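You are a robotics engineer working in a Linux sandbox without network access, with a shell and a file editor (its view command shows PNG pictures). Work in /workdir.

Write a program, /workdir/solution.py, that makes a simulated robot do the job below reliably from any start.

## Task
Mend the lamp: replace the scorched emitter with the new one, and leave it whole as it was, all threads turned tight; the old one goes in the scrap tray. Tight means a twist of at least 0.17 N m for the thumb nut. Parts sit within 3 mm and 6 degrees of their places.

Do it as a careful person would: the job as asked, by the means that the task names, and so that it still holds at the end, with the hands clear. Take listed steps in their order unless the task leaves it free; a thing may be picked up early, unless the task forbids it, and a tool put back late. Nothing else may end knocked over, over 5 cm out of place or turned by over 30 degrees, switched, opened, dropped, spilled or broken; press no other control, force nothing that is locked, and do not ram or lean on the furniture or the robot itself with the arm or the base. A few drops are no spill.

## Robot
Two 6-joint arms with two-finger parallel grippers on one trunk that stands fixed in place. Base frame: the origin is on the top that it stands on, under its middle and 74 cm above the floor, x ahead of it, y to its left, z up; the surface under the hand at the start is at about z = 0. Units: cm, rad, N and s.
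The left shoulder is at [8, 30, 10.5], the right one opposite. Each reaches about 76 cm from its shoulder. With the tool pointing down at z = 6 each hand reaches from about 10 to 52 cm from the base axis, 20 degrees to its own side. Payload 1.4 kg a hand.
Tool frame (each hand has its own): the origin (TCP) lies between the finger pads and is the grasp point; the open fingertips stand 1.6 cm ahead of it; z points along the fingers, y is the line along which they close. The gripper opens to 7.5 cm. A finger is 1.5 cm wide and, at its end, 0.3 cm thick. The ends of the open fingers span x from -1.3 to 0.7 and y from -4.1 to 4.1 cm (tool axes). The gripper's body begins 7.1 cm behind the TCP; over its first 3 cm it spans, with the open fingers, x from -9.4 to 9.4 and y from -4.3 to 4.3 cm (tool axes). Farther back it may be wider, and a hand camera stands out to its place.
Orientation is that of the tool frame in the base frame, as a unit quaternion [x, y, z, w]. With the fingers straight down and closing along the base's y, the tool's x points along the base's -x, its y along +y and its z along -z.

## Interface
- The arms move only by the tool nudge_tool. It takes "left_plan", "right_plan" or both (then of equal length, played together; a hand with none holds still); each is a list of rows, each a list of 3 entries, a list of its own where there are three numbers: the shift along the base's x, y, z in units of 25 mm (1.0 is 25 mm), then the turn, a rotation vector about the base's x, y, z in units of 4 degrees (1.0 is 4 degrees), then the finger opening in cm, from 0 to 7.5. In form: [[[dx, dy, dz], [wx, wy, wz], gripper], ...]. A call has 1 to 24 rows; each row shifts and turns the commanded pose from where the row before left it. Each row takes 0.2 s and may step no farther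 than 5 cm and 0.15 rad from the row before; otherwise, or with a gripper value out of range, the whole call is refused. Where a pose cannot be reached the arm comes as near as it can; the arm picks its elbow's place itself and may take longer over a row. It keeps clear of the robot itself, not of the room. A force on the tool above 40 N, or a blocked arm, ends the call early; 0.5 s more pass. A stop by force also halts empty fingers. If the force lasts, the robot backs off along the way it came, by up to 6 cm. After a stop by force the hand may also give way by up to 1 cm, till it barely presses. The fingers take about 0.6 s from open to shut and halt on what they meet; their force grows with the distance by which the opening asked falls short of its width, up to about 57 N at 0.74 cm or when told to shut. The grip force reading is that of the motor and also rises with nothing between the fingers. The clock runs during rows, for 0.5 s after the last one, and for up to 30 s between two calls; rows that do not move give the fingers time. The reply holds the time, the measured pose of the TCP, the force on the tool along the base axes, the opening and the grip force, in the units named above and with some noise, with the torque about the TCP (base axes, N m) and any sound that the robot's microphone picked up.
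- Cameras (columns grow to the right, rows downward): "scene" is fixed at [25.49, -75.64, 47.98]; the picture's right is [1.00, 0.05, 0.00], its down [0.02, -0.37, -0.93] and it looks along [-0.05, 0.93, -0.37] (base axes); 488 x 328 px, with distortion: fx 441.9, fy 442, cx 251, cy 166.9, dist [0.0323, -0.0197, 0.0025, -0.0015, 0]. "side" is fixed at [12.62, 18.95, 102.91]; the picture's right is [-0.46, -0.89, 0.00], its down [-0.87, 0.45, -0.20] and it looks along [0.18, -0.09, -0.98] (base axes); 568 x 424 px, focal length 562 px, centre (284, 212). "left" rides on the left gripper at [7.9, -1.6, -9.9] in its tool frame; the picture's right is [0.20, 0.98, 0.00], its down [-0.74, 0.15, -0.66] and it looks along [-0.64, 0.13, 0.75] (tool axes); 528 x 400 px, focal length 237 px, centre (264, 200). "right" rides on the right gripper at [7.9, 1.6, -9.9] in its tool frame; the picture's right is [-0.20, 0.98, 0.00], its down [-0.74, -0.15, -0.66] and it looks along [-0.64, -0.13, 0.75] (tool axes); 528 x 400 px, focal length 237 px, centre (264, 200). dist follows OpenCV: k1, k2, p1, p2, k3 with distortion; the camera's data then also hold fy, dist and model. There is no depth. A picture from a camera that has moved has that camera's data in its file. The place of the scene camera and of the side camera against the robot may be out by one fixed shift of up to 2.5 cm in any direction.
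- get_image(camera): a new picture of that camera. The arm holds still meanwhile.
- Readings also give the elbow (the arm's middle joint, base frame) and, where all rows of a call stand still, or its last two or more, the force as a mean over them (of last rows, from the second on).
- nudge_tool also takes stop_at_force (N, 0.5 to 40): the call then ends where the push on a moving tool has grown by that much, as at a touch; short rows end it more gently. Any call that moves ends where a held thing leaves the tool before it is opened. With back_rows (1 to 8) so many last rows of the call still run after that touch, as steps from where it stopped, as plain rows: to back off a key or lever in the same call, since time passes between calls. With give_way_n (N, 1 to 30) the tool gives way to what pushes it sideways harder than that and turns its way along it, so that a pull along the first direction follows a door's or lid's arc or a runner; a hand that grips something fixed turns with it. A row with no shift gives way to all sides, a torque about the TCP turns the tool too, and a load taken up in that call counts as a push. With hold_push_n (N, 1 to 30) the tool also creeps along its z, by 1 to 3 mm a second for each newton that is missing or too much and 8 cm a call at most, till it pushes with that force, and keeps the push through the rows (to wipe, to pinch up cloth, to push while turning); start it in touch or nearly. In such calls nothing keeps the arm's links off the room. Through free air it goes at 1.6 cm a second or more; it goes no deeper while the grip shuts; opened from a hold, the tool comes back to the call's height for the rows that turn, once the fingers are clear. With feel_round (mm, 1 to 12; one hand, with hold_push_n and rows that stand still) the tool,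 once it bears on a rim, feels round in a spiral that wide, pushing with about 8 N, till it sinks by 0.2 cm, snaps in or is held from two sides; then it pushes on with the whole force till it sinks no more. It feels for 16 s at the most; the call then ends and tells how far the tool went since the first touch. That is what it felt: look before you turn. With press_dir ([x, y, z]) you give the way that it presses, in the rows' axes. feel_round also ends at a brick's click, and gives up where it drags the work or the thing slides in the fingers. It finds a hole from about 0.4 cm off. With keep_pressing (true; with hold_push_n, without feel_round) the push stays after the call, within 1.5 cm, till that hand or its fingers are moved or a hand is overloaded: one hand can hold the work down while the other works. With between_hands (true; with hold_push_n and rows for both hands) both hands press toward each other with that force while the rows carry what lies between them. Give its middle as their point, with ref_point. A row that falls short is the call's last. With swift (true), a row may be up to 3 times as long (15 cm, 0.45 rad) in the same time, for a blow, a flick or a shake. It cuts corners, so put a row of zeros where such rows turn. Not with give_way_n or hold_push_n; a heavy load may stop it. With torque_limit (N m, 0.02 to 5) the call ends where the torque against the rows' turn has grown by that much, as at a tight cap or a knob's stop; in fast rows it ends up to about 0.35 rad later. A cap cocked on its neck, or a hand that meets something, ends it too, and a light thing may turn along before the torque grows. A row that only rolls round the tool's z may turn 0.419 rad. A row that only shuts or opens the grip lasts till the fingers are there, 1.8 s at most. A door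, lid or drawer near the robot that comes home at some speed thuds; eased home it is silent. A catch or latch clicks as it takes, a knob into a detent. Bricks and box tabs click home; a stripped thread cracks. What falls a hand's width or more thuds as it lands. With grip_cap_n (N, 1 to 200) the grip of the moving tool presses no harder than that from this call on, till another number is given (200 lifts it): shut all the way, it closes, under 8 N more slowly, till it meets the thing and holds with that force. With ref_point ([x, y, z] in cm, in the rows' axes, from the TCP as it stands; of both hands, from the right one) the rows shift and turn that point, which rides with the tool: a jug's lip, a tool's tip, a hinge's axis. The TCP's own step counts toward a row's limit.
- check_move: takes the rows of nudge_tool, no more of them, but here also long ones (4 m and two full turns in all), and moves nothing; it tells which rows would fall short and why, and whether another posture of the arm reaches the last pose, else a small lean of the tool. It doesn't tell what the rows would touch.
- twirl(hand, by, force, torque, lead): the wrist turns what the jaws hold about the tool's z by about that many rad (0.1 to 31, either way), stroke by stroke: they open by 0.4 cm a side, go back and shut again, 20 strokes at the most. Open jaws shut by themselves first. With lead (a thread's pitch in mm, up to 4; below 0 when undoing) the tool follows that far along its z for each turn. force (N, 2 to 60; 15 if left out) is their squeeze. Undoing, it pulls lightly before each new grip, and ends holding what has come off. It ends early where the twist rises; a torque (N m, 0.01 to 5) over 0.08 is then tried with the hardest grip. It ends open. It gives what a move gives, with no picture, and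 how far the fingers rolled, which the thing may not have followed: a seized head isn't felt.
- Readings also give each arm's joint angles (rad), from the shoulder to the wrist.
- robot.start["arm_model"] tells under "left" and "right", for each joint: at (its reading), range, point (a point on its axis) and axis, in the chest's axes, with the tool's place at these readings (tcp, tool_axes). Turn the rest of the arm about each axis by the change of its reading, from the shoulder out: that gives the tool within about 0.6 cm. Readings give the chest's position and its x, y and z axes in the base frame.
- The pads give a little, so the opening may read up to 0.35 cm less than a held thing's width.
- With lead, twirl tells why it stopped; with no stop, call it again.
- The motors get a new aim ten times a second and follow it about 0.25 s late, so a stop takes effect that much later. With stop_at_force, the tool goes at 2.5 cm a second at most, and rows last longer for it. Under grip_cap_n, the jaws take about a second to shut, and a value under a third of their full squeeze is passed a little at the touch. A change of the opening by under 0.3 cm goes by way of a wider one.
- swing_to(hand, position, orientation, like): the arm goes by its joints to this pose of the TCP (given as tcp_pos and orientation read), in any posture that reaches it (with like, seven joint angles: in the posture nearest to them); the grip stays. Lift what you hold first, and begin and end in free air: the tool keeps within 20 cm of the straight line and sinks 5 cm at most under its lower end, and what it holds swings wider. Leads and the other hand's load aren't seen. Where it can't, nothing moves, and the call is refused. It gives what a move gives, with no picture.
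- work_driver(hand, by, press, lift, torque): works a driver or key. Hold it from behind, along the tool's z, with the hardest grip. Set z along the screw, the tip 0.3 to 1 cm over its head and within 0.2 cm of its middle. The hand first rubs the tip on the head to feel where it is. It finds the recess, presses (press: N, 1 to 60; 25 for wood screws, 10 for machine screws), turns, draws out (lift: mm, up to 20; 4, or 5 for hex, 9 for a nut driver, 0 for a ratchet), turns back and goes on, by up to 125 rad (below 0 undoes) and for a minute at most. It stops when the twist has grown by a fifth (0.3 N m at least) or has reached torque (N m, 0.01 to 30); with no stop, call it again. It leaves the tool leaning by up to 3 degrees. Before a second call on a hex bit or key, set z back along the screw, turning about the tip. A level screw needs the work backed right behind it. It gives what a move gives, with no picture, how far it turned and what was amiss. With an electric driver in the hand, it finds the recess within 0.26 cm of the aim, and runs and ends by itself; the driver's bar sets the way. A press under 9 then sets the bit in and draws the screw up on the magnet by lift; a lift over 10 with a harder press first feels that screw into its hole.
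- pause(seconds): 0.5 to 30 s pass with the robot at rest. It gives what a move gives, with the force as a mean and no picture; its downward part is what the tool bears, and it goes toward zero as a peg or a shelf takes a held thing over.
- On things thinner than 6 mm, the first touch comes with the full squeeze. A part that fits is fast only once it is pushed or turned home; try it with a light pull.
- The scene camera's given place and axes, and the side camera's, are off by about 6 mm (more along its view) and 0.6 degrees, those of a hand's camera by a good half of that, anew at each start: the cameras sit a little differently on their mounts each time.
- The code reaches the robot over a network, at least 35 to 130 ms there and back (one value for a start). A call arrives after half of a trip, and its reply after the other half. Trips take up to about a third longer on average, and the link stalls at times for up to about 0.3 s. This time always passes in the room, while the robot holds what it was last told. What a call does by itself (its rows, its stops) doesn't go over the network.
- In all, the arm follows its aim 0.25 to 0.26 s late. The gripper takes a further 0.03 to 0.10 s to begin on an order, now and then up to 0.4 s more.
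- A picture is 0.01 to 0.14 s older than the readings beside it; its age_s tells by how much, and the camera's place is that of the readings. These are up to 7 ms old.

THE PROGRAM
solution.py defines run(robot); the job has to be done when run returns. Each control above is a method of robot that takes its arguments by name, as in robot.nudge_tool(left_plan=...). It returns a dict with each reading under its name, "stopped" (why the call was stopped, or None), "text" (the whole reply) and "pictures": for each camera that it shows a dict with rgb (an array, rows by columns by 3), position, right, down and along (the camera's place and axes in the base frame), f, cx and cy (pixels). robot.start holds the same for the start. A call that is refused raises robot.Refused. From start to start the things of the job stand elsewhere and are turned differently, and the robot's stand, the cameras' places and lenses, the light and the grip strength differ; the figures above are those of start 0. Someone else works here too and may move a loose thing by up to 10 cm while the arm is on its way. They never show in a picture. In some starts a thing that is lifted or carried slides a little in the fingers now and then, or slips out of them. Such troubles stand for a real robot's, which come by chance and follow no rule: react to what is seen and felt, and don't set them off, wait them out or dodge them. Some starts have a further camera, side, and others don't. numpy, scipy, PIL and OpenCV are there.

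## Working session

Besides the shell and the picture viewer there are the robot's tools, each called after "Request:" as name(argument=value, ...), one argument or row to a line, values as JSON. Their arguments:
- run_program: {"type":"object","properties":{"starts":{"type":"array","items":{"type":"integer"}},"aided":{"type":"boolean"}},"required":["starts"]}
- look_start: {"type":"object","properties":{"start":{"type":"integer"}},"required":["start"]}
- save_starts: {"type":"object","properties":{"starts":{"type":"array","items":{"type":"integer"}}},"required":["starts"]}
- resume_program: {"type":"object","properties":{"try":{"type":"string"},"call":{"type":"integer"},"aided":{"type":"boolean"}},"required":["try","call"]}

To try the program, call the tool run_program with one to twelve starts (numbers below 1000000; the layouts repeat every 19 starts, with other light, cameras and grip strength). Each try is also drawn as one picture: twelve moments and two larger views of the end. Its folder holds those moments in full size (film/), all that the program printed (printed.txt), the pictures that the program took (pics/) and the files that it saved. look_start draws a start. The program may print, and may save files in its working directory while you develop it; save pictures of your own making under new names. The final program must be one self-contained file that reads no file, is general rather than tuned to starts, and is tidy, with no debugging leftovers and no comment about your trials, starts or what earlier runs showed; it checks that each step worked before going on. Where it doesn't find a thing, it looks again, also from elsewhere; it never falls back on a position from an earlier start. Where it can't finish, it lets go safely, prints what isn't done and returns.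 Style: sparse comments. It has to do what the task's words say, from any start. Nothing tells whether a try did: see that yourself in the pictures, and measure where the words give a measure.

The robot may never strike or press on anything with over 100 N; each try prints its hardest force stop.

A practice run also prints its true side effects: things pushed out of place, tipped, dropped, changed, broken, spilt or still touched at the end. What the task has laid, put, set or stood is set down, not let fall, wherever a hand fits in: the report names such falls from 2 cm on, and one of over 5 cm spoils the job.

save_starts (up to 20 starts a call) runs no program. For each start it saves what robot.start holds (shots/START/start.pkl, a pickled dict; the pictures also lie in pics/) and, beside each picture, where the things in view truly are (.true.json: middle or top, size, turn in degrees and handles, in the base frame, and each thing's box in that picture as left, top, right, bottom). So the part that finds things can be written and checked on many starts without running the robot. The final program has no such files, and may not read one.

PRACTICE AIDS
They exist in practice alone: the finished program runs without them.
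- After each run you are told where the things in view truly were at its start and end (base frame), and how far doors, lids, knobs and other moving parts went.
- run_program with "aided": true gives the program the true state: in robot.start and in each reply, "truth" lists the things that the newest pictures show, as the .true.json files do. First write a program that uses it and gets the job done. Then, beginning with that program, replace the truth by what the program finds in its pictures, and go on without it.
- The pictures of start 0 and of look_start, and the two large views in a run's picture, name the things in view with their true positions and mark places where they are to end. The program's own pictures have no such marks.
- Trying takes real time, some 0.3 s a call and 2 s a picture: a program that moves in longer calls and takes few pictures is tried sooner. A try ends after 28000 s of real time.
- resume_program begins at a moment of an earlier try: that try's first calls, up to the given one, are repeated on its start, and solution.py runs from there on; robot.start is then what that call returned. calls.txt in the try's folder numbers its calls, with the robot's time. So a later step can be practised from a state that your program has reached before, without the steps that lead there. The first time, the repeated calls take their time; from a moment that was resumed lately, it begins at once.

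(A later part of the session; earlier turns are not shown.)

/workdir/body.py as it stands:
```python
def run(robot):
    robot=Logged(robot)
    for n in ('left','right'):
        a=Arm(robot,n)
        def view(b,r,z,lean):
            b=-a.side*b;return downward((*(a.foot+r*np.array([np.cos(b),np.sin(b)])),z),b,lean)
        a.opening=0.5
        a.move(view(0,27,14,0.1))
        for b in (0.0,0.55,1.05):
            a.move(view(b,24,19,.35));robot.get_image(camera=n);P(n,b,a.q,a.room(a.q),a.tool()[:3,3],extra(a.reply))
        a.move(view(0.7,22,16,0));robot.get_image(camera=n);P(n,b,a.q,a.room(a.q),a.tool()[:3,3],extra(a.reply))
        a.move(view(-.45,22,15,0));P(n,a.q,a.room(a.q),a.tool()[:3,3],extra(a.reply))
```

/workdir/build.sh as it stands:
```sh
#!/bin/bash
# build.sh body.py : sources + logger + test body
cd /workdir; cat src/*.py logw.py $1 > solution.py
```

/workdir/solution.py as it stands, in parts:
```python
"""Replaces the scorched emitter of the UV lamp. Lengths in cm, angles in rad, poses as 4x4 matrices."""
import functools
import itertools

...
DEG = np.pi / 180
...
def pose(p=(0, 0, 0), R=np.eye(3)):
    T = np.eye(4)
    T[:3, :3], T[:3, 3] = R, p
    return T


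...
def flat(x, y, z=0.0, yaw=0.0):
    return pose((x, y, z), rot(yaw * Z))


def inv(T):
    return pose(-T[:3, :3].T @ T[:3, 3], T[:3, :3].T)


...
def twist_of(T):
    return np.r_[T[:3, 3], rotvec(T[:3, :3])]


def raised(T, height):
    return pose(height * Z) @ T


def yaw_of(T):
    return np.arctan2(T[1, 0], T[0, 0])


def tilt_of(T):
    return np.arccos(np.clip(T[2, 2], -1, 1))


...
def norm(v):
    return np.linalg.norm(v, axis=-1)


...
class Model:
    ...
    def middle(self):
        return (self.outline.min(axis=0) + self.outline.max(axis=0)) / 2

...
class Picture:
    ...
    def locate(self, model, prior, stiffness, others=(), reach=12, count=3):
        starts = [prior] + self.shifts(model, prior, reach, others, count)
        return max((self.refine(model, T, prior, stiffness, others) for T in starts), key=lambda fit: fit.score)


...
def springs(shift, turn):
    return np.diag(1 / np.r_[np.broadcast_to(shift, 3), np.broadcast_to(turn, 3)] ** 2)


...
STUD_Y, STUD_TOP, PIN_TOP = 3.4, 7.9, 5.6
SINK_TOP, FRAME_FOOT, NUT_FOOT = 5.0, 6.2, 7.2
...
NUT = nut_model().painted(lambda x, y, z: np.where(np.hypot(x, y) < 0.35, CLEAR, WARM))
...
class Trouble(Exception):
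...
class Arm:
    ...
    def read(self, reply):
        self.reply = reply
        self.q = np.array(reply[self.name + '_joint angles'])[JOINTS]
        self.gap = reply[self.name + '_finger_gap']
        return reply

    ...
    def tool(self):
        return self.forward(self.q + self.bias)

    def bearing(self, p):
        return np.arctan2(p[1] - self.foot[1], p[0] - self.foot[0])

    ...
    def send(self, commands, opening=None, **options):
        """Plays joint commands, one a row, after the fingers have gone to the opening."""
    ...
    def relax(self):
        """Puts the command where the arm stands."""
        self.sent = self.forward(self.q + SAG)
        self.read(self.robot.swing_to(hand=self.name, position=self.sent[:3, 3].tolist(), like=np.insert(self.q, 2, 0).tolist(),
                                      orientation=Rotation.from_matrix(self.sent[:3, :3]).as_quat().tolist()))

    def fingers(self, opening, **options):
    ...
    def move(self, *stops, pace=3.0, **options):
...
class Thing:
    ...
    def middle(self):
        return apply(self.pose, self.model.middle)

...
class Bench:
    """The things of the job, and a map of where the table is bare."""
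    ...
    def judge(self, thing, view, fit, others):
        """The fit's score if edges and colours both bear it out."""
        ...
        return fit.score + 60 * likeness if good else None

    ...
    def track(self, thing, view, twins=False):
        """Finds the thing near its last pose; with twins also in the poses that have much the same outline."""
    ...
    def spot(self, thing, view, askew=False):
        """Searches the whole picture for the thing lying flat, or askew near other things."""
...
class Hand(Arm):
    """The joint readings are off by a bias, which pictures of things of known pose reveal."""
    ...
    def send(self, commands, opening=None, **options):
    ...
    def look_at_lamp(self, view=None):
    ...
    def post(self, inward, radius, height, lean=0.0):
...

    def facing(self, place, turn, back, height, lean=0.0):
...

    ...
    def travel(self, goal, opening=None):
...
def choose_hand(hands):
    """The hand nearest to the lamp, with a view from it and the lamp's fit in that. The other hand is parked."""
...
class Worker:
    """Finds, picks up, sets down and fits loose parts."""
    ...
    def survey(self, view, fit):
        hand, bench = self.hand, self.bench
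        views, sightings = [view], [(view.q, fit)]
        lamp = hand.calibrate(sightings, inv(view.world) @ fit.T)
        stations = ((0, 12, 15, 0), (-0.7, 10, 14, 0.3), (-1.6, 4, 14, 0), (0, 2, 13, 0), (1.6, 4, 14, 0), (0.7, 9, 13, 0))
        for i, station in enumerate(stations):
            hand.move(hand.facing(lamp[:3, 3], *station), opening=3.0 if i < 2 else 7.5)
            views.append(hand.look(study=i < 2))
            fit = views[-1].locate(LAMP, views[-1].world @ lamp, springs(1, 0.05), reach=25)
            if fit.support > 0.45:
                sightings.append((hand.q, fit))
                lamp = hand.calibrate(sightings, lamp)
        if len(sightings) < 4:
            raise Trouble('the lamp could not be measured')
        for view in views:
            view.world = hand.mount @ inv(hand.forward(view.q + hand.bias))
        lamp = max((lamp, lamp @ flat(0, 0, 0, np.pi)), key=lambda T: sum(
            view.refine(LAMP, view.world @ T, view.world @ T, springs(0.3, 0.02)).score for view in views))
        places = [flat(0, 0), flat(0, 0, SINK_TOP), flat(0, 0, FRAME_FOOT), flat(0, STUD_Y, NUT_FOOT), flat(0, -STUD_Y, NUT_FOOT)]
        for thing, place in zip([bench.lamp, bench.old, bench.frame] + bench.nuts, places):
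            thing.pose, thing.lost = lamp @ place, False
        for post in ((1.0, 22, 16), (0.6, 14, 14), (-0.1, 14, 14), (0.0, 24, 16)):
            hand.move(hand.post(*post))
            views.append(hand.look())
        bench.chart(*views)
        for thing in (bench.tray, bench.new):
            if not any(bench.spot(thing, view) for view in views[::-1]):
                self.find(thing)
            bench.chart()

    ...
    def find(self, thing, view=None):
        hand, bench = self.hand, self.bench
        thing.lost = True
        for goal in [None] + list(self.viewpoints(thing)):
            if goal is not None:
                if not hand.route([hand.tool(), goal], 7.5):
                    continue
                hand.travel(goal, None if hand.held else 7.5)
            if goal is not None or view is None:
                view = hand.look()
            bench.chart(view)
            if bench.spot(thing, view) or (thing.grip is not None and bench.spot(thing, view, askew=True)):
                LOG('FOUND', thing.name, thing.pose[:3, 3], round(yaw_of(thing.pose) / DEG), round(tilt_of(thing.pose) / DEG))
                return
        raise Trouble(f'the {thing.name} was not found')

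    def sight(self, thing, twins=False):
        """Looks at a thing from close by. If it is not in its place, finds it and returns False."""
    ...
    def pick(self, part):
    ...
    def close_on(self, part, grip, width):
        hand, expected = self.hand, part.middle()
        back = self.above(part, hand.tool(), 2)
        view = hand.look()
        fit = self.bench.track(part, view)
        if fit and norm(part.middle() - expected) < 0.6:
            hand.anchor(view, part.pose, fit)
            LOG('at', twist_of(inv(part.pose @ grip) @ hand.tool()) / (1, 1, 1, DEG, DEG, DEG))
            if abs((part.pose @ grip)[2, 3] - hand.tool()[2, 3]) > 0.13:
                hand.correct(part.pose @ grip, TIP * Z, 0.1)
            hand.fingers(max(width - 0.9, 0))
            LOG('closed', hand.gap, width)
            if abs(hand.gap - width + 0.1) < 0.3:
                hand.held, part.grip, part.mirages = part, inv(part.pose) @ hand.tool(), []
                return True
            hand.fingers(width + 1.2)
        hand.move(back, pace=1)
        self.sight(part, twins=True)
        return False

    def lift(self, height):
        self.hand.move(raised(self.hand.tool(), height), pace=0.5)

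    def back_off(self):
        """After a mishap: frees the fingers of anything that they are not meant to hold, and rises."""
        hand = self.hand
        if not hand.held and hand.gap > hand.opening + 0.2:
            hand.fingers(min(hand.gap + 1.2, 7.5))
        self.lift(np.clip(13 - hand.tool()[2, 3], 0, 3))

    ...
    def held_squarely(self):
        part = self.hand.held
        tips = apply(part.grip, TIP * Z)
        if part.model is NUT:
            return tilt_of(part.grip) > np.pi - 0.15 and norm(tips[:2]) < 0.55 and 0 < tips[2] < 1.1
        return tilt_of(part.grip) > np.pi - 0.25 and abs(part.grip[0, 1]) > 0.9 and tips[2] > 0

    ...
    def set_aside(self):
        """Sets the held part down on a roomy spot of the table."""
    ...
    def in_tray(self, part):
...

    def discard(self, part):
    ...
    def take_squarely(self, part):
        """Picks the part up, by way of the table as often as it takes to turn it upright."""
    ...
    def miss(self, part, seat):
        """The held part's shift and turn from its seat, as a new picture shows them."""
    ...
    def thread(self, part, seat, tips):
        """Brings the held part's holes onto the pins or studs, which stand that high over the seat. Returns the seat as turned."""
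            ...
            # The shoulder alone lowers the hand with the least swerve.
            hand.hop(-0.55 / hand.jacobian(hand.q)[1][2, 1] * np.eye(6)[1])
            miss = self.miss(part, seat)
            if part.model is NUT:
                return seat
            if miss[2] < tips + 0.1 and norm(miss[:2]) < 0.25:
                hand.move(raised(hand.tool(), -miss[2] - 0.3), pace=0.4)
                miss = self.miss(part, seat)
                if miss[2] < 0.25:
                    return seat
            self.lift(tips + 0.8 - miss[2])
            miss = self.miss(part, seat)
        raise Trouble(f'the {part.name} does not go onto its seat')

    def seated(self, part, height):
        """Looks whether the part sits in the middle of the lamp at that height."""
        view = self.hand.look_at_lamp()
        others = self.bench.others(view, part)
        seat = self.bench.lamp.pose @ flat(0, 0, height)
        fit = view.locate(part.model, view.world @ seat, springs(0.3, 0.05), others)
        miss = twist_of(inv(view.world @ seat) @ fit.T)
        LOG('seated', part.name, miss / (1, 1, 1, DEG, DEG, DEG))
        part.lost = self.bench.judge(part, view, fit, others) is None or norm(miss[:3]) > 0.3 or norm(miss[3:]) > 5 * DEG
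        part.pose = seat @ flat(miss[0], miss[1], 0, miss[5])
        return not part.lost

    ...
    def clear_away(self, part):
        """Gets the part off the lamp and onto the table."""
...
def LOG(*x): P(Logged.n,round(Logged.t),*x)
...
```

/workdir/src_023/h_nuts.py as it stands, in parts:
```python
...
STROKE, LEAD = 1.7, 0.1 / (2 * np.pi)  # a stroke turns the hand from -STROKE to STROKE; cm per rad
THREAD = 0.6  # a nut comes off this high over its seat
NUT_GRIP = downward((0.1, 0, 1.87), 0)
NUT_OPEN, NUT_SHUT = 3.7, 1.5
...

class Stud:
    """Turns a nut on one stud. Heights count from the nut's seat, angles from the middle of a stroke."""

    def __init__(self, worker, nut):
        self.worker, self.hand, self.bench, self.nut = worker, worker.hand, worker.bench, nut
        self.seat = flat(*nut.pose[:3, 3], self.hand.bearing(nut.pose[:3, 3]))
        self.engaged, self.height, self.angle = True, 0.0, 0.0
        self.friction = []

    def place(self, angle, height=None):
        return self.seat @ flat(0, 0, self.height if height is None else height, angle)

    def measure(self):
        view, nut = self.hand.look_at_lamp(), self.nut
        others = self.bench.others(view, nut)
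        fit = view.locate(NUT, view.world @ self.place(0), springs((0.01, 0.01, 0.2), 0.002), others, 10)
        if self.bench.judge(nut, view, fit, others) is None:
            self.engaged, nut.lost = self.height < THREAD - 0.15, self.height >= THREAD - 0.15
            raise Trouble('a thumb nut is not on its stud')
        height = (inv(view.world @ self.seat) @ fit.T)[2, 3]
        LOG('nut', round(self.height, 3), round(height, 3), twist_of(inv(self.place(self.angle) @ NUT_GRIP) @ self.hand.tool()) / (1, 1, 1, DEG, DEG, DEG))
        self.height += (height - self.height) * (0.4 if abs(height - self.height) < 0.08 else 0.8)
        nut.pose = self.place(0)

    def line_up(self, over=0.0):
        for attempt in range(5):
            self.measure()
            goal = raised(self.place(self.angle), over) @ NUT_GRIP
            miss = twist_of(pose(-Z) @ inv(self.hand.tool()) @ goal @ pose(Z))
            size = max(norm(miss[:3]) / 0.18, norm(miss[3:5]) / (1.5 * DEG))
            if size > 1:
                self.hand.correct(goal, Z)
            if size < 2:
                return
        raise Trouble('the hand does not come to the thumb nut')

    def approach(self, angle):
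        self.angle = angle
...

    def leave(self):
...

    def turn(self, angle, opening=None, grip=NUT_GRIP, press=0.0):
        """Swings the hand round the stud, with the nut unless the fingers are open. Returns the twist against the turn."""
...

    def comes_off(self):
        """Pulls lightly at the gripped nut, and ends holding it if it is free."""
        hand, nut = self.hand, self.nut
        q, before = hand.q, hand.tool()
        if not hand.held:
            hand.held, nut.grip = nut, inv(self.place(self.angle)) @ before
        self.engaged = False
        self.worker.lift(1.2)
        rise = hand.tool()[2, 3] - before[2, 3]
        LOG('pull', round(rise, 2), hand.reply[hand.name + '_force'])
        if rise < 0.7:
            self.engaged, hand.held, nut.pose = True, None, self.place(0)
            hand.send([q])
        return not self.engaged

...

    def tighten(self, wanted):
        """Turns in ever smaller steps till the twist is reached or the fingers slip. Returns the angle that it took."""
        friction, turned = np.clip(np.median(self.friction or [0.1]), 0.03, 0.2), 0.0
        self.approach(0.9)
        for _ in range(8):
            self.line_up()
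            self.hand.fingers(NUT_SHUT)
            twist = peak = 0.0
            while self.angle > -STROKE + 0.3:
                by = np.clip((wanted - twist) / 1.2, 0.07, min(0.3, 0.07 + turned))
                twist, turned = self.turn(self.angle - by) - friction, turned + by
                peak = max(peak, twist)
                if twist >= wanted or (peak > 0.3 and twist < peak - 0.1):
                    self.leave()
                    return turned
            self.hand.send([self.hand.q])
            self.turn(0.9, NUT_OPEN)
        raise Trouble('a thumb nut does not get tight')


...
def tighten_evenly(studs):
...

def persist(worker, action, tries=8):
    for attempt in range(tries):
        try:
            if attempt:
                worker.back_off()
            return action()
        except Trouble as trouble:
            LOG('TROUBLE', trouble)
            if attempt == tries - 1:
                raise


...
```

```bash
cd /workdir && cat > ed.py <<'E'
def sub(f,a,b,n=1):
    import glob
    f=glob.glob('/workdir/src/'+f+'*')[0]
    s=open(f).read();assert s.count(a)==n,(f,a,s.count(a));open(f,'w').write(s.replace(a,b))
E
python3 - <<'E'
from ed import sub
sub('d_arm',"""        self.read(self.robot.swing_to(hand=self.name, position=self.sent[:3, 3].tolist(), like=np.insert(self.q, 2, 0).tolist(),
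                                      orientation=Rotation.from_matrix(self.sent[:3, :3]).as_quat().tolist()))
""","""        orientation = Rotation.from_matrix(self.sent[:3, :3]).as_quat()
        with contextlib.suppress(self.robot.Refused):
            self.read(self.robot.swing_to(hand=self.name, position=self.sent[:3, 3].tolist(),
                                          orientation=orientation.tolist(), like=np.insert(self.q, 2, 0).tolist()))
""")
sub('a_geom',"import functools\n","import contextlib\nimport functools\n")
sub('g_job',"""            thing.pose, thing.lost = lamp @ place, False
""","""            thing.pose, thing.lost, thing.mounted = lamp @ place, False, thing in (bench.old, bench.frame)
""")
sub('g_job',"""        thing.lost = True
        for goal in""","""        thing.lost, thing.mounted = True, False
        for goal in""")
sub('g_job',"""            if bench.spot(thing, view) or (thing.grip is not None and bench.spot(thing, view, askew=True)):
""","""            handled = thing.grip is not None
            if bench.spot(thing, view) or (handled and (bench.track(thing, view) or bench.spot(thing, view, askew=True))):
""")
sub('g_job',"hand.held, part.grip, part.mirages = part, inv(part.pose) @ hand.tool(), []","hand.held, part.grip, part.mounted, part.mirages = part, inv(part.pose) @ hand.tool(), False, []")
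sub('g_job',"""    def lift(self, height):
        self.hand.move(raised(self.hand.tool(), height), pace=0.5)
""","""    def lift(self, height):
        hand, part = self.hand, self.hand.held
        q, before = hand.q, hand.tool()
        hand.move(raised(before, height), pace=0.5)
        if part and hand.tool()[2, 3] < before[2, 3] + height - 0.9:
            hand.send([q])
            hand.held = None
            raise Trouble(f'the {part.name} is stuck')
""")
sub('g_job',"and 0 < tips[2] < 1.1","and -0.2 < tips[2] < 1.1")
sub('g_job',"> 0.9 and tips[2] > 0","> 0.9 and tips[2] > -0.1")
sub('g_job',"if miss[2] < 0.25:\n                    return seat","if miss[2] < 0.3:\n                    return seat")
sub('g_job',"""        if not hand.held:
            self.pick(part)
            self.lift(1.5)
        inside, landing""","""        if not hand.held:
            if part.lost:
                self.find(part)
            if self.in_tray(part):
                return
            self.pick(part)
            self.lift(1.5)
        inside, landing""")
s=open('src/h_nuts.py').read()
i=s.index('class Stud:');j=s.index('    def line_up')
s=s[:i]+'''class Stud:
    """Turns a nut on one stud. Heights count from the nut's seat, angles from the middle of a stroke."""

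    def __init__(self, worker, nut):
        self.worker, self.hand, self.bench, self.nut = worker, worker.hand, worker.bench, nut
        self.seat = flat(*nut.pose[:3, 3], self.hand.bearing(nut.pose[:3, 3]))
        self.height, self.angle, self.friction = 0.0, 0.0, []

    def place(self, angle, height=None):
        return self.seat @ flat(0, 0, self.height if height is None else height, angle)

    def carries_nut(self):
        if self.nut.lost:
            self.worker.find(self.nut)
        off = inv(self.seat) @ self.nut.pose
        return not self.hand.held and norm(off[:2, 3]) < 0.6 and abs(off[2, 3]) < THREAD + 0.5 and tilt_of(off) < 0.15

    def measure(self):
        view, nut = self.hand.look_at_lamp(), self.nut
        others = self.bench.others(view, nut)
        fit = view.locate(NUT, view.world @ self.place(0), springs((0.01, 0.01, 0.2), 0.002), others, 10)
        if self.bench.judge(nut, view, fit, others) is None:
            nut.lost = True
            raise Trouble('a thumb nut is not on its stud')
        height = (inv(view.world @ self.seat) @ fit.T)[2, 3]
        LOG('nut', round(self.height, 3), round(height, 3), twist_of(inv(self.place(self.angle) @ NUT_GRIP) @ self.hand.tool()) / (1, 1, 1, DEG, DEG, DEG))
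        self.height += 0.7 * (height - self.height)
        nut.pose = self.place(0)

'''+s[j:]
i=s.index('    def comes_off');j=s.index('    def tighten(self')
s=s[:i]+'''    def comes_off(self, grip=None):
        """Pulls lightly at the gripped nut, and ends holding it if it is free."""
        hand, nut = self.hand, self.nut
        q, before = hand.q, hand.tool()
        hand.held, nut.grip = nut, inv(self.place(self.angle)) @ before if grip is None else grip
        hand.move(raised(before, 1.2), pace=0.5)
        LOG('pull', round(hand.tool()[2, 3] - before[2, 3], 2), hand.reply[hand.name + '_force'])
        if hand.tool()[2, 3] < before[2, 3] + 0.45:
            hand.held, nut.pose = None, self.place(0)
            hand.send([q])
        return hand.held is nut

    def undo(self):
        if self.carries_nut():
            self.approach(-STROKE)
            for _ in range(20):
                self.line_up()
                self.turn(STROKE, NUT_SHUT)
                if self.height > THREAD and self.comes_off():
                    self.worker.lift(1.0)
                    break
                self.turn(-STROKE, NUT_OPEN)
            else:
                raise Trouble('a thumb nut does not come off')
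        self.worker.clear_away(self.nut)

    def start(self):
        """Sets the nut on the stud and turns it till the thread holds it."""
        for _ in range(3):
            self.worker.take_squarely(self.nut)
            seat = self.worker.thread(self.nut, self.place(0, THREAD), STUD_TOP - NUT_FOOT - THREAD)
            self.angle, self.height = yaw_of(inv(self.seat) @ seat), THREAD
            self.hand.held, self.nut.pose = None, seat
            self.turn(-STROKE, grip=self.nut.grip, press=0.15)
            if not self.comes_off(self.nut.grip):
                return
        raise Trouble('a thumb nut does not take its thread')

    def run_down(self):
        """Screws the nut on till it is just short of the frame, which would tip under one nut alone."""
        if self.carries_nut():
            self.approach(STROKE)
        else:
            self.start()
            self.turn(STROKE, NUT_OPEN)
        for _ in range(20):
            self.line_up()
            left = (self.height - 0.04) / LEAD
            if left < 0.5:
                return self.leave()
            twist = self.turn(STROKE - min(left, 2 * STROKE), NUT_SHUT)
            self.friction.append(twist)
            if left < 2 * STROKE or (twist > np.median(self.friction) + 0.25 and self.height < 0.15):
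                return self.leave()
            if self.height > THREAD - 0.04 and self.comes_off():
                self.start()
            self.turn(STROKE, NUT_OPEN)
        raise Trouble('a thumb nut does not run down')

'''+s[j:]
i=s.index('def persist');
s=s[:i]+'''def inspect_lamp(worker, studs):
    hand, bench = worker.hand, worker.bench
    hand.travel(hand.facing(bench.lamp.middle(), 0, 1, 13), 7.5)
    if not worker.seated(bench.frame, FRAME_FOOT):
        raise Trouble('the window frame is not on its seat')
    for stud in studs:
        stud.measure()
        if stud.height > 0.2:
            raise Trouble('a thumb nut is not down on the window frame')


def inspect_tray(worker):
    hand, bench = worker.hand, worker.bench
    if not hand.held:
        hand.travel(hand.facing(bench.tray.middle(), 0, 3, 12), 7.5)
        worker.sight(bench.tray)
        worker.sight(bench.old)
    worker.discard(bench.old)


def persist(worker, action, tries=8):
    for attempt in range(tries):
        try:
            if attempt:
                worker.back_off()
            return action()
        except Trouble as trouble:
            LOG('TROUBLE', trouble)
            if attempt == tries - 1:
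                raise


def withdraw(worker):
    """Sets down what the hand still holds and takes the hand out of the way."""
    hand = worker.hand
    if hand.held:
        worker.set_aside()
    hand.travel(hand.post(-0.45, 22, 15), 7.5)


def job(hands):
    """Yields the worker, then does the steps."""
    hand, view, fit = choose_hand(hands)


def run(robot):
    bench = Bench()
    try:
        hand, view, fit = choose_hand([Hand(robot, name, bench) for name in ('right', 'left')])
        worker = Worker(hand)
        worker.survey(view, fit)
    except (Trouble, robot.Refused) as trouble:
        print(f'Nothing is done: {trouble}.')
        return
    studs = [Stud(worker, nut) for nut in bench.nuts]
    steps = [('take off the first thumb nut', studs[0].undo),
             ('take off the second thumb nut', studs[1].undo),
             ('lift off the window frame', lambda: worker.clear_away(bench.frame)),
             ('put the scorched emitter in the scrap tray', lambda: worker.discard(bench.old)),
             ('fit the new emitter', lambda: worker.fit(bench.new, SINK_TOP, PIN_TOP)),
             ('put the window frame back', lambda: worker.fit(bench.frame, FRAME_FOOT, STUD_TOP)),
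             ('screw on the first thumb nut', studs[0].run_down),
             ('screw on the second thumb nut', studs[1].run_down),
             ('tighten the thumb nuts', lambda: tighten_evenly(studs)),
             ('check the lamp', lambda: inspect_lamp(worker, studs)),
             ('check the scrap tray', lambda: inspect_tray(worker))]
    try:
        while steps:
            LOG('STEP', steps[0][0])
            persist(worker, steps[0][1])
            del steps[0]
        print('The lamp is mended.')
    except (Trouble, robot.Refused) as trouble:
        print(f'Stopped: {trouble}. Not done: {", ".join(name for name, _ in steps)}.')
    try:
        if steps:
            worker.back_off()
        persist(worker, lambda: withdraw(worker), 3)
    except (Trouble, robot.Refused) as trouble:
        print(f'The hand is not clear: {trouble}.')
    LOG('DONE')
'''
s=s.replace('''def job(hands):
    """Yields the worker, then does the steps."""
    hand, view, fit = choose_hand(hands)


''','')
open('src/h_nuts.py','w').write(s)
sub('h_nuts',"        nut.pose = self.place(0)\n\n    def line_up","        nut.pose, nut.lost = self.place(0), False\n\n    def line_up")
sub('g_job',"""        view = self.hand.look_at_lamp()
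        others = self.bench.others(view, part)
        seat = self.bench.lamp.pose @ flat(0, 0, height)
""","""        part.mounted = False
        view = self.hand.look_at_lamp()
        others = self.bench.others(view, part)
        seat = min((self.bench.lamp.pose @ flat(0, 0, height, turn) for turn in (0, np.pi)),
                   key=lambda T: abs(yaw_of(inv(T) @ part.pose)))
""")
sub('g_job',"""        part.pose = seat @ flat(miss[0], miss[1], 0, miss[5])
        return not part.lost""","""        part.mounted = not part.lost
        part.pose = seat @ flat(miss[0], miss[1], 0, miss[5]) if part.mounted else seat
        return part.mounted""")
E
./build.sh /dev/null && python3 -m pyflakes solution.py 2>&1 | head; python3 -c "import solution"; grep -n "engaged" src/*.py
```

```text
python3.13: No module named pyflakes
```

Request:
run_program(
  starts=[100,111,112,116],
)

```text
start 100: the program ran to its end; ended at 377 s after 180 calls; force stops 0; side effects: none; picture: runs/024_start100/film.png
truly, at the start (base frame, cm): new emitter middle [18.1, -2.8, 0.6], turned 142.0 degrees; window frame middle [28.8, -5.5, 6.7], turned -90.0 degrees; thumb nut middle [28.8, -2.1, 7.9], turned -90.0 degrees; thumb nut middle [28.8, -8.9, 7.9], turned -90.0 degrees; scorched emitter middle [28.8, -5.5, 5.6], turned -90.0 degrees; lamp scrap top [32.8, -22.8, 0.4], turned -99.0 degrees; scrap tray middle [32.8, -22.8, 1.5], turned -99.0 degrees; leaflet middle [57.0, -7.2, 13.3], turned -77.0 degrees; dosing tip middle [35.8, -60.3, 2.6], turned -90.0 degrees; check valve middle [25.8, -59.5, 1.5], turned -90.0 degrees; dosing tip middle [35.8, -64.5, 2.6], turned -90.0 degrees; tip board middle [35.8, -64.5, 0.9], turned -90.0 degrees; check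 valve middle [26.4, -64.5, 1.5], turned -90.0 degrees; check valve middle [25.8, -69.5, 1.5], turned -90.0 degrees
truly, at the end (base frame, cm): new emitter middle [18.1, -2.8, 0.6], turned 142.0 degrees; window frame middle [31.3, -38.0, 0.5], turned -120.0 degrees; thumb nut middle [18.1, -11.3, 0.8], turned 57.0 degrees; thumb nut middle [11.2, -7.3, 0.8], turned 15.0 degrees; scorched emitter middle [32.5, -22.8, 1.0], turned -88.0 degrees; lamp scrap top [32.8, -22.8, 0.4], turned -99.0 degrees; leaflet middle [59.3, -7.4, 13.3], turned -72.0 degrees; scrap tray middle [32.8, -22.8, 1.5], turned -99.0 degrees
Stopped: a pose is out of reach. Not done: fit the new emitter, put the window frame back, screw on the first thumb nut, screw on the second thumb nut, tighten the thumb nuts, check the lamp, check the scrap tray.
The hand is not clear: a pose is out of reach.

start 111: the program ran to its end; ended at 1026 s after 667 calls; force stops 0; side effects: none; picture: runs/024_start111/film.png
truly, at the start (base frame, cm): new emitter middle [35.4, -3.4, 0.6], turned -17.0 degrees; window frame middle [28.8, -5.5, 6.7], turned -90.0 degrees; thumb nut middle [28.8, -2.1, 7.9], turned -90.0 degrees; thumb nut middle [28.8, -8.9, 7.9], turned -90.0 degrees; scorched emitter middle [28.8, -5.5, 5.6], turned -90.0 degrees; lamp scrap top [34.5, -24.7, 0.4], turned -162.0 degrees; scrap tray middle [34.5, -24.7, 1.5], turned -162.0 degrees; leaflet middle [58.6, -0.4, 13.3], turned -103.0 degrees; check valve middle [25.8, -59.5, 1.5], turned -90.0 degrees; tip board middle [35.8, -64.5, 0.9], turned -90.0 degrees; check valve middle [26.4, -64.5, 1.5], turned -90.0 degrees; check valve middle [25.8, -69.5, 1.5], turned -90.0 degrees
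truly, at the end (base frame, cm): new emitter middle [28.8, -5.5, 5.6], turned 90.0 degrees; window frame middle [28.9, -5.6, 6.7], turned -90.0 degrees; thumb nut middle [28.8, -2.1, 8.0], turned 171.0 degrees; thumb nut middle [28.8, -8.9, 7.9], turned 64.0 degrees; scorched emitter middle [35.0, -24.6, 1.0], turned -92.0 degrees; lamp scrap top [34.5, -24.7, 0.4], turned -162.0 degrees; scrap tray middle [34.5, -24.7, 1.5], turned -162.0 degrees; check valve middle [25.8, -59.5, 1.5], turned -90.0 degrees; check valve middle [26.4, -64.5, 1.5], turned -90.0 degrees; tip board middle [35.8, -64.5, 0.9], turned -90.0 degrees; check valve middle [25.8, -69.5, 1.5], turned -90.0 degrees
solution.py:220: RuntimeWarning: divide by zero encountered in divide
  sine = np.clip(abs(radius) / norm(sight)[:, None], 0, 0.9)
The lamp is mended.

start 112: the program ran to its end; ended at 1019 s after 651 calls; force stops 0; side effects: none; picture: runs/024_start112/film.png
truly, at the start (base frame, cm): new emitter middle [42.2, 15.2, 0.6], turned -5.0 degrees; window frame middle [33.8, 19.5, 6.7], turned -90.0 degrees; thumb nut middle [33.8, 22.9, 7.9], turned -90.0 degrees; thumb nut middle [33.8, 16.1, 7.9], turned -90.0 degrees; scorched emitter middle [33.8, 19.5, 5.6], turned -90.0 degrees; lamp scrap top [34.8, -9.5, 0.4], turned -90.0 degrees; dosing tip middle [40.8, -35.3, 2.6], turned -90.0 degrees; dosing tip middle [40.8, -39.5, 2.6], turned -90.0 degrees; check valve middle [30.8, -34.5, 1.5], turned -90.0 degrees; tip board middle [40.8, -39.5, 0.9], turned -90.0 degrees; check valve middle [31.4, -39.5, 1.5], turned -90.0 degrees; dosing tip middle [40.8, -43.7, 2.6], turned -90.0 degrees; check valve middle [30.8, -44.5, 1.5], turned -90.0 degrees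; leaflet middle [63.5, 27.6, 13.3], turned -96.0 degrees; scrap tray middle [34.8, -9.5, 1.5], turned -90.0 degrees; leaflet middle [62.7, -62.5, 13.3], turned -90.0 degrees
truly, at the end (base frame, cm): new emitter middle [33.8, 19.5, 5.6], turned -90.0 degrees; window frame middle [33.8, 19.5, 6.7], turned -90.0 degrees; thumb nut middle [33.8, 22.9, 7.9], turned 111.0 degrees; thumb nut middle [33.8, 16.1, 8.0], turned 94.0 degrees; scorched emitter middle [34.4, -9.4, 1.0], turned -79.0 degrees; lamp scrap top [34.8, -9.5, 0.4], turned -90.0 degrees; check valve middle [31.4, -39.5, 1.5], turned -90.0 degrees; check valve middle [30.8, -34.5, 1.5], turned -90.0 degrees; check valve middle [30.8, -44.5, 1.5], turned -90.0 degrees; dosing tip middle [40.8, -39.5, 2.6], turned -90.0 degrees; dosing tip middle [40.8, -35.3, 2.6], turned -90.0 degrees; dosing tip middle [40.8, -43.7, 2.6], turned -90.0 degrees; tip board middle [40.8, -39.5, 0.9], turned -90.0 degrees; scrap tray middle [34.8, -9.5, 1.5], turned -90.0 degrees; leaflet middle [63.5, 27.6, 13.3], turned -96.0 degrees; leaflet middle [62.7, -62.5, 13.3], turned -90.0 degrees
Stopped: the hand does not come to the thumb nut. Not done: tighten the thumb nuts, check the lamp, check the scrap tray.

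start 116: the program ran to its end; ended at 365 s after 170 calls; force stops 0; side effects: none; picture: runs/024_start116/film.png
truly, at the start (base frame, cm): new emitter middle [29.1, 5.1, 0.6], turned 160.0 degrees; window frame middle [28.8, -5.5, 6.7], turned -90.0 degrees; thumb nut middle [28.8, -2.1, 7.9], turned -90.0 degrees; thumb nut middle [28.8, -8.9, 7.9], turned -90.0 degrees; scorched emitter middle [28.8, -5.5, 5.6], turned -90.0 degrees; lamp scrap top [35.4, -24.6, 0.4], turned -7.0 degrees; scrap tray middle [35.4, -24.6, 1.5], turned -7.0 degrees; leaflet middle [54.6, 6.9, 13.3], turned -79.0 degrees; dosing tip middle [35.8, -60.3, 2.6], turned -90.0 degrees; tip board middle [35.8, -64.5, 0.9], turned -90.0 degrees; check valve middle [25.8, -69.5, 1.5], turned -90.0 degrees
truly, at the end (base frame, cm): new emitter middle [29.1, 5.1, 0.6], turned 160.0 degrees; window frame middle [13.9, 7.3, 0.5], turned -103.0 degrees; thumb nut middle [17.7, -3.8, 0.8], turned 61.0 degrees; thumb nut middle [18.1, -11.8, 0.8], turned 62.0 degrees; scorched emitter middle [35.3, -24.5, 1.0], turned -93.0 degrees; lamp scrap top [35.4, -24.6, 0.4], turned -7.0 degrees; scrap tray middle [35.4, -24.6, 1.5], turned -7.0 degrees; check valve middle [25.8, -59.5, 1.5], turned -90.0 degrees; dosing tip middle [35.8, -60.3, 2.6], turned -90.0 degrees; check valve middle [26.4, -64.5, 1.5], turned -90.0 degrees; tip board middle [35.8, -64.5, 0.9], turned -90.0 degrees; check valve middle [25.8, -69.5, 1.5], turned -90.0 degrees; leaflet middle [54.6, 6.9, 13.3], turned -79.0 degrees
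Stopped: there is no clear way. Not done: fit the new emitter, put the window frame back, screw on the first thumb nut, screw on the second thumb nut, tighten the thumb nuts, check the lamp, check the scrap tray.
```

```bash
cd /workdir; for s in 100 116; do echo == $s; sed -n '/STEP lift off/,$p' runs/024_start$s/out.txt | grep -v " lamp " | cut -c1-110 | uniq -f2 | tail -22; done; echo == 112; sed -n '/STEP tighten/,$p' runs/024_start112/out.txt | grep -v "judge\| lamp " | cut -c1-110 | head -60
```

```text
== 100
173 364 judge new emitter False 0.23 0.56 1.0 -7 [ 62.5  -24.92   1.9 ] 90
173 364 TROUBLE a pose is out of reach
175 368 judge new emitter False 0.2 0.59 1.0 -10 [ 62.99 -26.17   1.71] 90
175 368 judge new emitter False 0.2 0.59 1.0 -10 [ 62.98 -26.15   1.72] 90
175 368 judge new emitter False 0.2 0.56 1.0 -10 [ 62.48 -26.08   2.08] 90
175 368 judge new emitter False 0.27 0.46 1.0 -5 [ 65.7  -25.68   1.05] 90
175 368 judge new emitter False 0.2 0.56 1.0 -10 [ 62.43 -26.07   2.13] 90
175 368 judge new emitter False 0.23 0.56 1.0 -7 [ 62.5  -24.91   1.91] 90
175 368 judge new emitter False 0.37 0.43 1.0 6 [ 63.53 -25.24   1.45] 180
175 368 judge new emitter False 0.23 0.53 1.0 -7 [ 62.49 -24.96   1.92] 90
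175 368 TROUBLE a pose is out of reach
177 371 judge new emitter False 0.23 0.53 1.0 -7 [ 62.45 -24.97   1.83] 90
177 371 judge new emitter False 0.23 0.52 1.0 -7 [ 62.44 -25.     1.84] 90
177 371 judge new emitter False 0.2 0.59 1.0 -10 [ 62.9  -26.18   1.67] 90
177 371 judge new emitter False 0.2 0.59 1.0 -10 [ 62.99 -26.2    1.59] 90
177 371 judge new emitter False 0.2 0.59 1.0 -10 [ 62.98 -26.2    1.6 ] 90
177 371 judge new emitter False 0.2 0.55 1.0 -10 [ 62.34 -26.09   2.1 ] 90
177 371 judge new emitter False 0.25 0.49 1.0 -5 [ 64.42 -25.44   1.81] 90
177 371 judge new emitter False 0.2 0.58 1.0 -10 [ 62.79 -26.18   1.76] 90
177 371 TROUBLE a pose is out of reach
180 377 DONE
cpu 42.766771182
== 116
156 338 judge scrap tray True 0.76 0.98 0.67 51 [ 36.19 -25.38   0.09] 1
158 342 down 0.02 0.5
161 344 judge scorched emitter True 0.68 0.83 0.98 65 [ 36.11 -25.19   0.34] 0
161 344 STEP fit the new emitter
161 344 grip new emitter 0.09 1.4 [29.98  4.54  1.81] 1.13 0.0
161 344 TROUBLE there is no clear way
162 348 grip new emitter 0.09 1.4 [29.98  4.54  1.81] 1.13 0.0
162 348 TROUBLE there is no clear way
163 350 grip new emitter 0.09 1.4 [29.98  4.54  1.81] 1.13 0.0
163 350 TROUBLE there is no clear way
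164 353 grip new emitter 0.09 1.4 [29.98  4.54  1.81] 1.13 0.0
164 353 TROUBLE there is no clear way
165 354 grip new emitter 0.09 1.4 [29.98  4.54  1.81] 1.13 0.0
165 354 TROUBLE there is no clear way
166 356 grip new emitter 0.09 1.4 [29.98  4.54  1.81] 1.13 0.0
166 356 TROUBLE there is no clear way
167 357 grip new emitter 0.09 1.4 [29.98  4.54  1.81] 1.13 0.0
167 357 TROUBLE there is no clear way
168 359 grip new emitter 0.09 1.4 [29.98  4.54  1.81] 1.13 0.0
168 359 TROUBLE there is no clear way
170 365 DONE
cpu 28.97701113
== 112
526 871 STEP tighten the thumb nuts
529 877 nut 0.044 0.069 [ 0.08 -0.28 -2.56  0.02  0.15  0.49]
531 879 nut 0.062 0.079 [-0.21  0.11 -2.31 -0.09  0.04 -0.27]
534 882 nut 0.074 0.046 [ 0.05 -0.12 -0.47  0.05 -0.17  0.3 ]
536 884 nut 0.054 0.062 [-0.19 -0.13 -0.46  0.4  -0.39  0.02]
538 886 nut 0.06 0.062 [-0.28 -0.22 -0.44  0.63 -0.59  0.02]
540 888 nut 0.061 0.055 [-0.2  -0.13 -0.43  0.37 -0.37  0.03]
542 890 nut 0.057 0.055 [-0.24 -0.17 -0.42  0.5  -0.42  0.01]
543 892 TROUBLE the hand does not come to the thumb nut
546 896 nut 0.056 0.092 [-0.18 -0.17 -2.81  0.25 -0.26  0.12]
548 898 nut 0.081 0.08 [-0.05 -0.03 -2.49  0.13 -0.14  0.15]
551 902 nut 0.08 0.056 [-0.11 -0.11 -0.57  0.39 -0.38  0.09]
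553 904 nut 0.063 0.057 [-0.12 -0.13 -0.25 -0.03 -0.    0.1 ]
556 908 turn 0.83 twist 0.35 gap 2.22 [-0.1, 0.1, 2.6]
560 913 nut 0.04 0.055 [ 0.05 -0.22 -2.56 -0.11 -0.1   0.26]
562 915 nut 0.051 0.051 [-0.11 -0.13 -2.42  0.   -0.1  -0.16]
565 919 nut 0.051 0.051 [-0.04 -0.08 -0.42  0.03 -0.08  0.04]
567 921 nut 0.051 0.056 [-0.08 -0.11 -0.39  0.16 -0.17  0.03]
569 923 nut 0.054 0.045 [-0.25 -0.28 -0.36  0.57 -0.53  0.03]
571 925 nut 0.048 0.063 [-0.17 -0.21 -0.38  0.38 -0.37  0.06]
573 927 nut 0.059 0.055 [-0.15 -0.2  -0.33  0.33 -0.29  0.04]
574 929 TROUBLE the hand does not come to the thumb nut
577 933 nut 0.058 0.061 [ 0.03 -0.22 -2.46 -0.05  0.21  0.13]
580 937 nut 0.06 0.067 [-0.13 -0.38 -0.7   0.55 -0.48  0.09]
582 939 nut 0.065 0.071 [-0.2  -0.16 -0.43  0.38 -0.2  -0.27]
584 941 nut 0.069 0.06 [-0.23 -0.25 -0.41  0.44 -0.49 -0.09]
586 943 nut 0.063 0.065 [-0.23 -0.26 -0.37  0.45 -0.53 -0.1 ]
588 945 nut 0.064 0.054 [-0.14 -0.17 -0.35  0.19 -0.29 -0.1 ]
589 947 TROUBLE the hand does not come to the thumb nut
592 951 nut 0.057 0.079 [-0.15 -0.2  -2.81  0.14 -0.19 -0.05]
594 953 nut 0.072 0.079 [-0.15 -0.19 -2.66  0.23 -0.22 -0.05]
596 955 nut 0.077 0.08 [-0.14 -0.19 -2.72  0.32 -0.28 -0.05]
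598 957 nut 0.079 0.082 [-0.16 -0.21 -2.71  0.34 -0.31 -0.06]
600 959 nut 0.081 0.08 [-0.13 -0.19 -2.62  0.35 -0.31 -0.04]
601 961 TROUBLE the hand does not come to the thumb nut
604 964 nut 0.08 0.09 [-0.15 -0.23 -3.07  0.47 -0.45 -0.04]
606 966 nut 0.087 0.084 [-0.2  -0.29 -2.78  0.51 -0.47 -0.04]
608 968 nut 0.085 0.075 [-0.19 -0.28 -2.78  0.51 -0.47 -0.04]
610 970 nut 0.078 0.084 [-0.17 -0.27 -2.83  0.57 -0.54 -0.04]
612 972 nut 0.082 0.088 [-0.09 -0.18 -2.72  0.36 -0.34 -0.01]
613 974 TROUBLE the hand does not come to the thumb nut
616 978 nut 0.086 0.099 [-0.16 -0.22 -2.96  0.54 -0.52 -0.05]
618 980 nut 0.095 0.096 [-0.19 -0.25 -2.92  0.61 -0.56 -0.03]
620 982 nut 0.096 0.087 [-0.15 -0.22 -2.83  0.46 -0.41 -0.04]
622 984 nut 0.089 0.082 [-0.14 -0.22 -2.83  0.45 -0.41 -0.03]
624 986 nut 0.085 0.084 [-0.08 -0.17 -2.66  0.3  -0.28 -0.01]
625 987 TROUBLE the hand does not come to the thumb nut
628 991 nut 0.084 0.082 [-0.04 -0.14 -2.74  0.2  -0.22  0.  ]
630 993 nut 0.082 0.076 [-0.11 -0.21 -2.61  0.39 -0.36  0.  ]
632 995 nut 0.078 0.089 [-0.18 -0.28 -2.61  0.55 -0.5  -0.03]
634 997 nut 0.086 0.087 [-0.19 -0.27 -2.59  0.56 -0.52 -0.03]
636 998 nut 0.087 0.07 [-0.18 -0.26 -2.58  0.5  -0.48 -0.04]
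637 1000 TROUBLE the hand does not come to the thumb nut
640 1004 nut 0.075 0.075 [-0.11 -0.18 -2.93  0.36 -0.33 -0.03]
642 1006 nut 0.075 0.084 [-0.19 -0.27 -2.83  0.51 -0.49 -0.06]
644 1008 nut 0.082 0.086 [-0.1  -0.18 -2.62  0.32 -0.29 -0.03]
646 1010 nut 0.085 0.08 [-0.15 -0.24 -2.61  0.43 -0.41 -0.03]
648 1012 nut 0.081 0.08 [-0.15 -0.24 -2.55  0.44 -0.42 -0.04]
649 1013 TROUBLE the hand does not come to the thumb nut
651 1019 DONE
```

View /workdir/runs/024_start100/film.png

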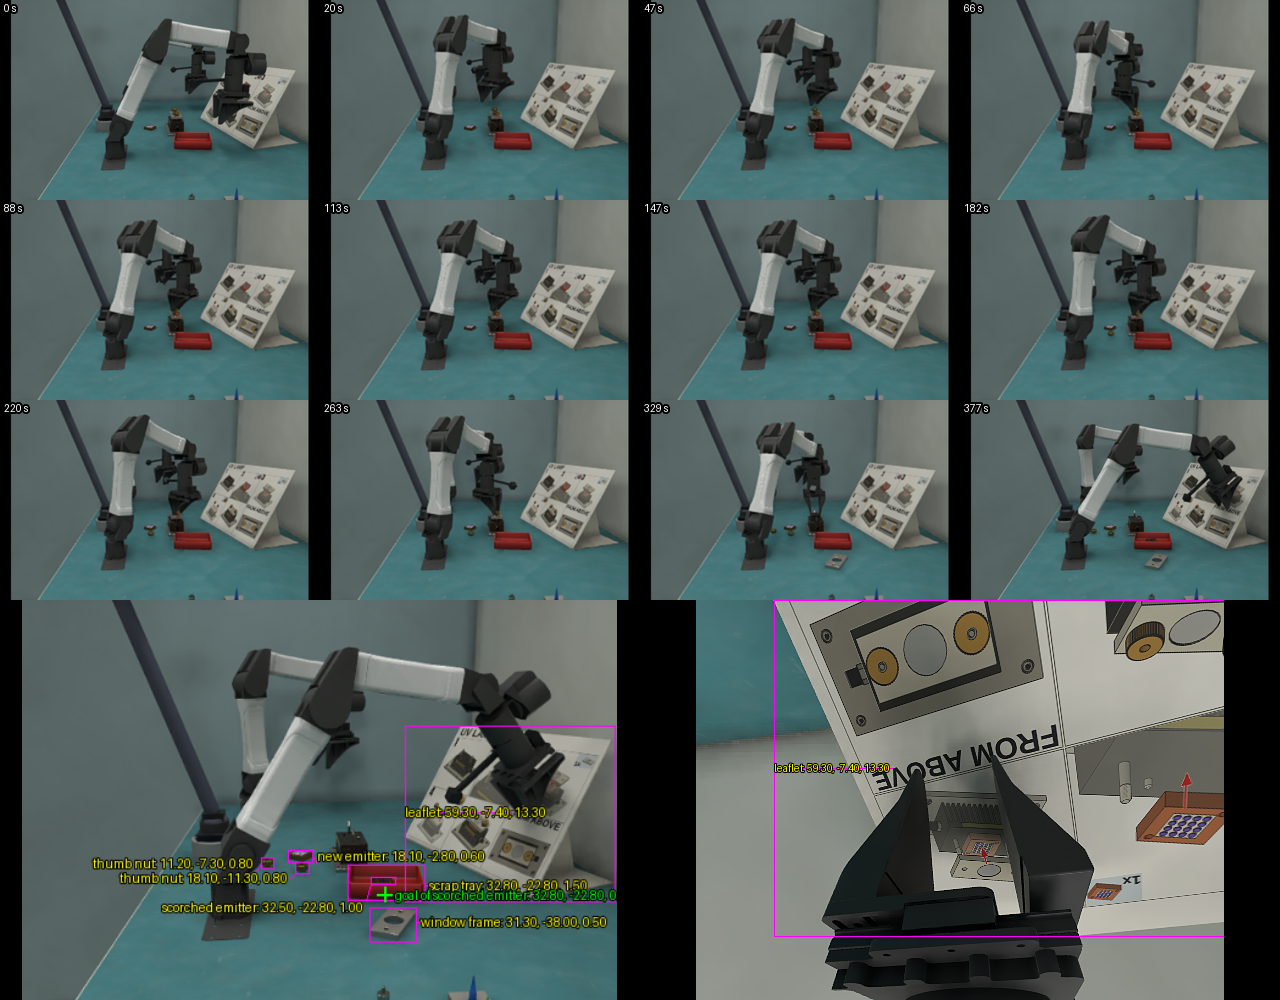

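```bash
cd /workdir && grep -n "new emitter\|TROUBLE\|FOUND" runs/024_start100/out.txt | cut -c1-110 | uniq -f2 | head -24; echo; grep "TROUBLE\|FOUND\|STEP\|SAYS" runs/024_start111/out.txt | cut -c1-110; echo;  grep "TROUBLE\|FOUND\|STEP\|SAYS" runs/024_start112/out.txt | cut -c1-110 | head -20
```

```text
17:24 41 judge new emitter True 0.53 0.63 0.64 10 [ 60.59 -22.92   1.18] 180
18:24 41 judge new emitter False 0.31 0.04 0.65 0 [ 61.39 -26.71   1.46] 90
19:24 41 judge new emitter False 0.54 0.0 0.74 26 [ 60.83 -26.56   1.75] 90
20:24 41 judge new emitter False 0.54 0.0 0.74 26 [ 60.6  -26.56   1.92] 90
21:24 41 judge new emitter False 0.55 0.32 0.73 37 [ 60.69 -26.58   1.84] 89
22:24 41 judge new emitter False 0.49 0.29 0.94 34 [ 58.55 -26.69   1.94] 90
23:24 41 judge new emitter False 0.4 0.39 1.0 9 [ 60.64 -24.16   1.13] 180
24:24 41 judge new emitter False 0.55 0.32 0.73 36 [ 61.05 -26.57   1.61] 90
194:161 340 STEP fit the new emitter
195:161 340 grip new emitter 2.67 0.7 [ 60.66 -22.5    1.85] 0.19 0.66
196:163 345 judge new emitter False 0.37 0.0 1.0 -4 [ 60.63 -22.59   2.65] 169
197:163 345 judge new emitter False 0.33 0.01 1.0 2 [ 60.63 -22.65   2.45] 168
198:163 345 judge new emitter False 0.21 0.17 1.0 -18 [ 60.76 -22.66   1.55] 11
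199:163 345 judge new emitter False 0.2 0.25 1.0 -22 [ 61.08 -22.71   1.05] 10
200:163 345 judge new emitter False 0.27 0.46 1.0 -4 [ 65.48 -26.41   0.46] 180
201:163 345 judge new emitter False 0.28 0.45 1.0 -2 [ 64.86 -25.7    1.11] 180
202:163 345 judge new emitter False 0.27 0.46 1.0 -5 [ 65.44 -26.41   0.48] 180
203:163 345 judge new emitter False 0.26 0.47 1.0 -4 [ 63.82 -26.97   1.54] 180
204:163 345 judge new emitter False 0.26 0.47 1.0 -4 [ 63.79 -26.96   1.56] 180
205:163 345 judge new emitter False 0.26 0.46 1.0 -4 [ 63.85 -26.97   1.51] 180
206:163 345 judge new emitter False 0.26 0.46 1.0 -4 [ 63.88 -26.98   1.49] 180
207:163 345 judge new emitter False 0.26 0.45 1.0 -4 [ 63.9  -26.99   1.47] 180
208:163 345 TROUBLE the new emitter was not found
209:165 350 judge new emitter False 0.24 0.55 1.0 -6 [ 62.47 -24.97   1.69] 90

24 40 STEP take off the first thumb nut
82 170 STEP take off the second thumb nut
154 314 STEP lift off the window frame
168 334 STEP put the scorched emitter in the scrap tray
183 355 STEP fit the new emitter
224 398 STEP put the window frame back
253 429 STEP screw on the first thumb nut
343 573 STEP screw on the second thumb nut
383 618 TROUBLE the thumb nut slid in the fingers
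487 791 STEP tighten the thumb nuts
644 974 STEP check the lamp
648 977 STEP check the scrap tray
659 1004 FOUND scrap tray [ 33.86 -24.44   1.59] 18 0
660 1004 FOUND scorched emitter [25.76 -5.43  7.01] -91 104
662 1011 FOUND scorched emitter [26.96 -5.23  6.19] -180 180
662 1011 TROUBLE the scorched emitter cannot be gripped where it lies
666 1022 FOUND scorched emitter [ 34.33 -24.72   1.6 ] 178 180

27 50 STEP take off the first thumb nut
89 189 STEP take off the second thumb nut
152 328 STEP lift off the window frame
164 348 STEP put the scorched emitter in the scrap tray
180 376 FOUND scorched emitter [36.27 -9.4   1.6 ] 11 180
180 376 STEP fit the new emitter
213 411 STEP put the window frame back
238 441 STEP screw on the first thumb nut
410 690 STEP screw on the second thumb nut
526 871 STEP tighten the thumb nuts
543 892 TROUBLE the hand does not come to the thumb nut
574 929 TROUBLE the hand does not come to the thumb nut
589 947 TROUBLE the hand does not come to the thumb nut
601 961 TROUBLE the hand does not come to the thumb nut
613 974 TROUBLE the hand does not come to the thumb nut
625 987 TROUBLE the hand does not come to the thumb nut
637 1000 TROUBLE the hand does not come to the thumb nut
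649 1013 TROUBLE the hand does not come to the thumb nut
```

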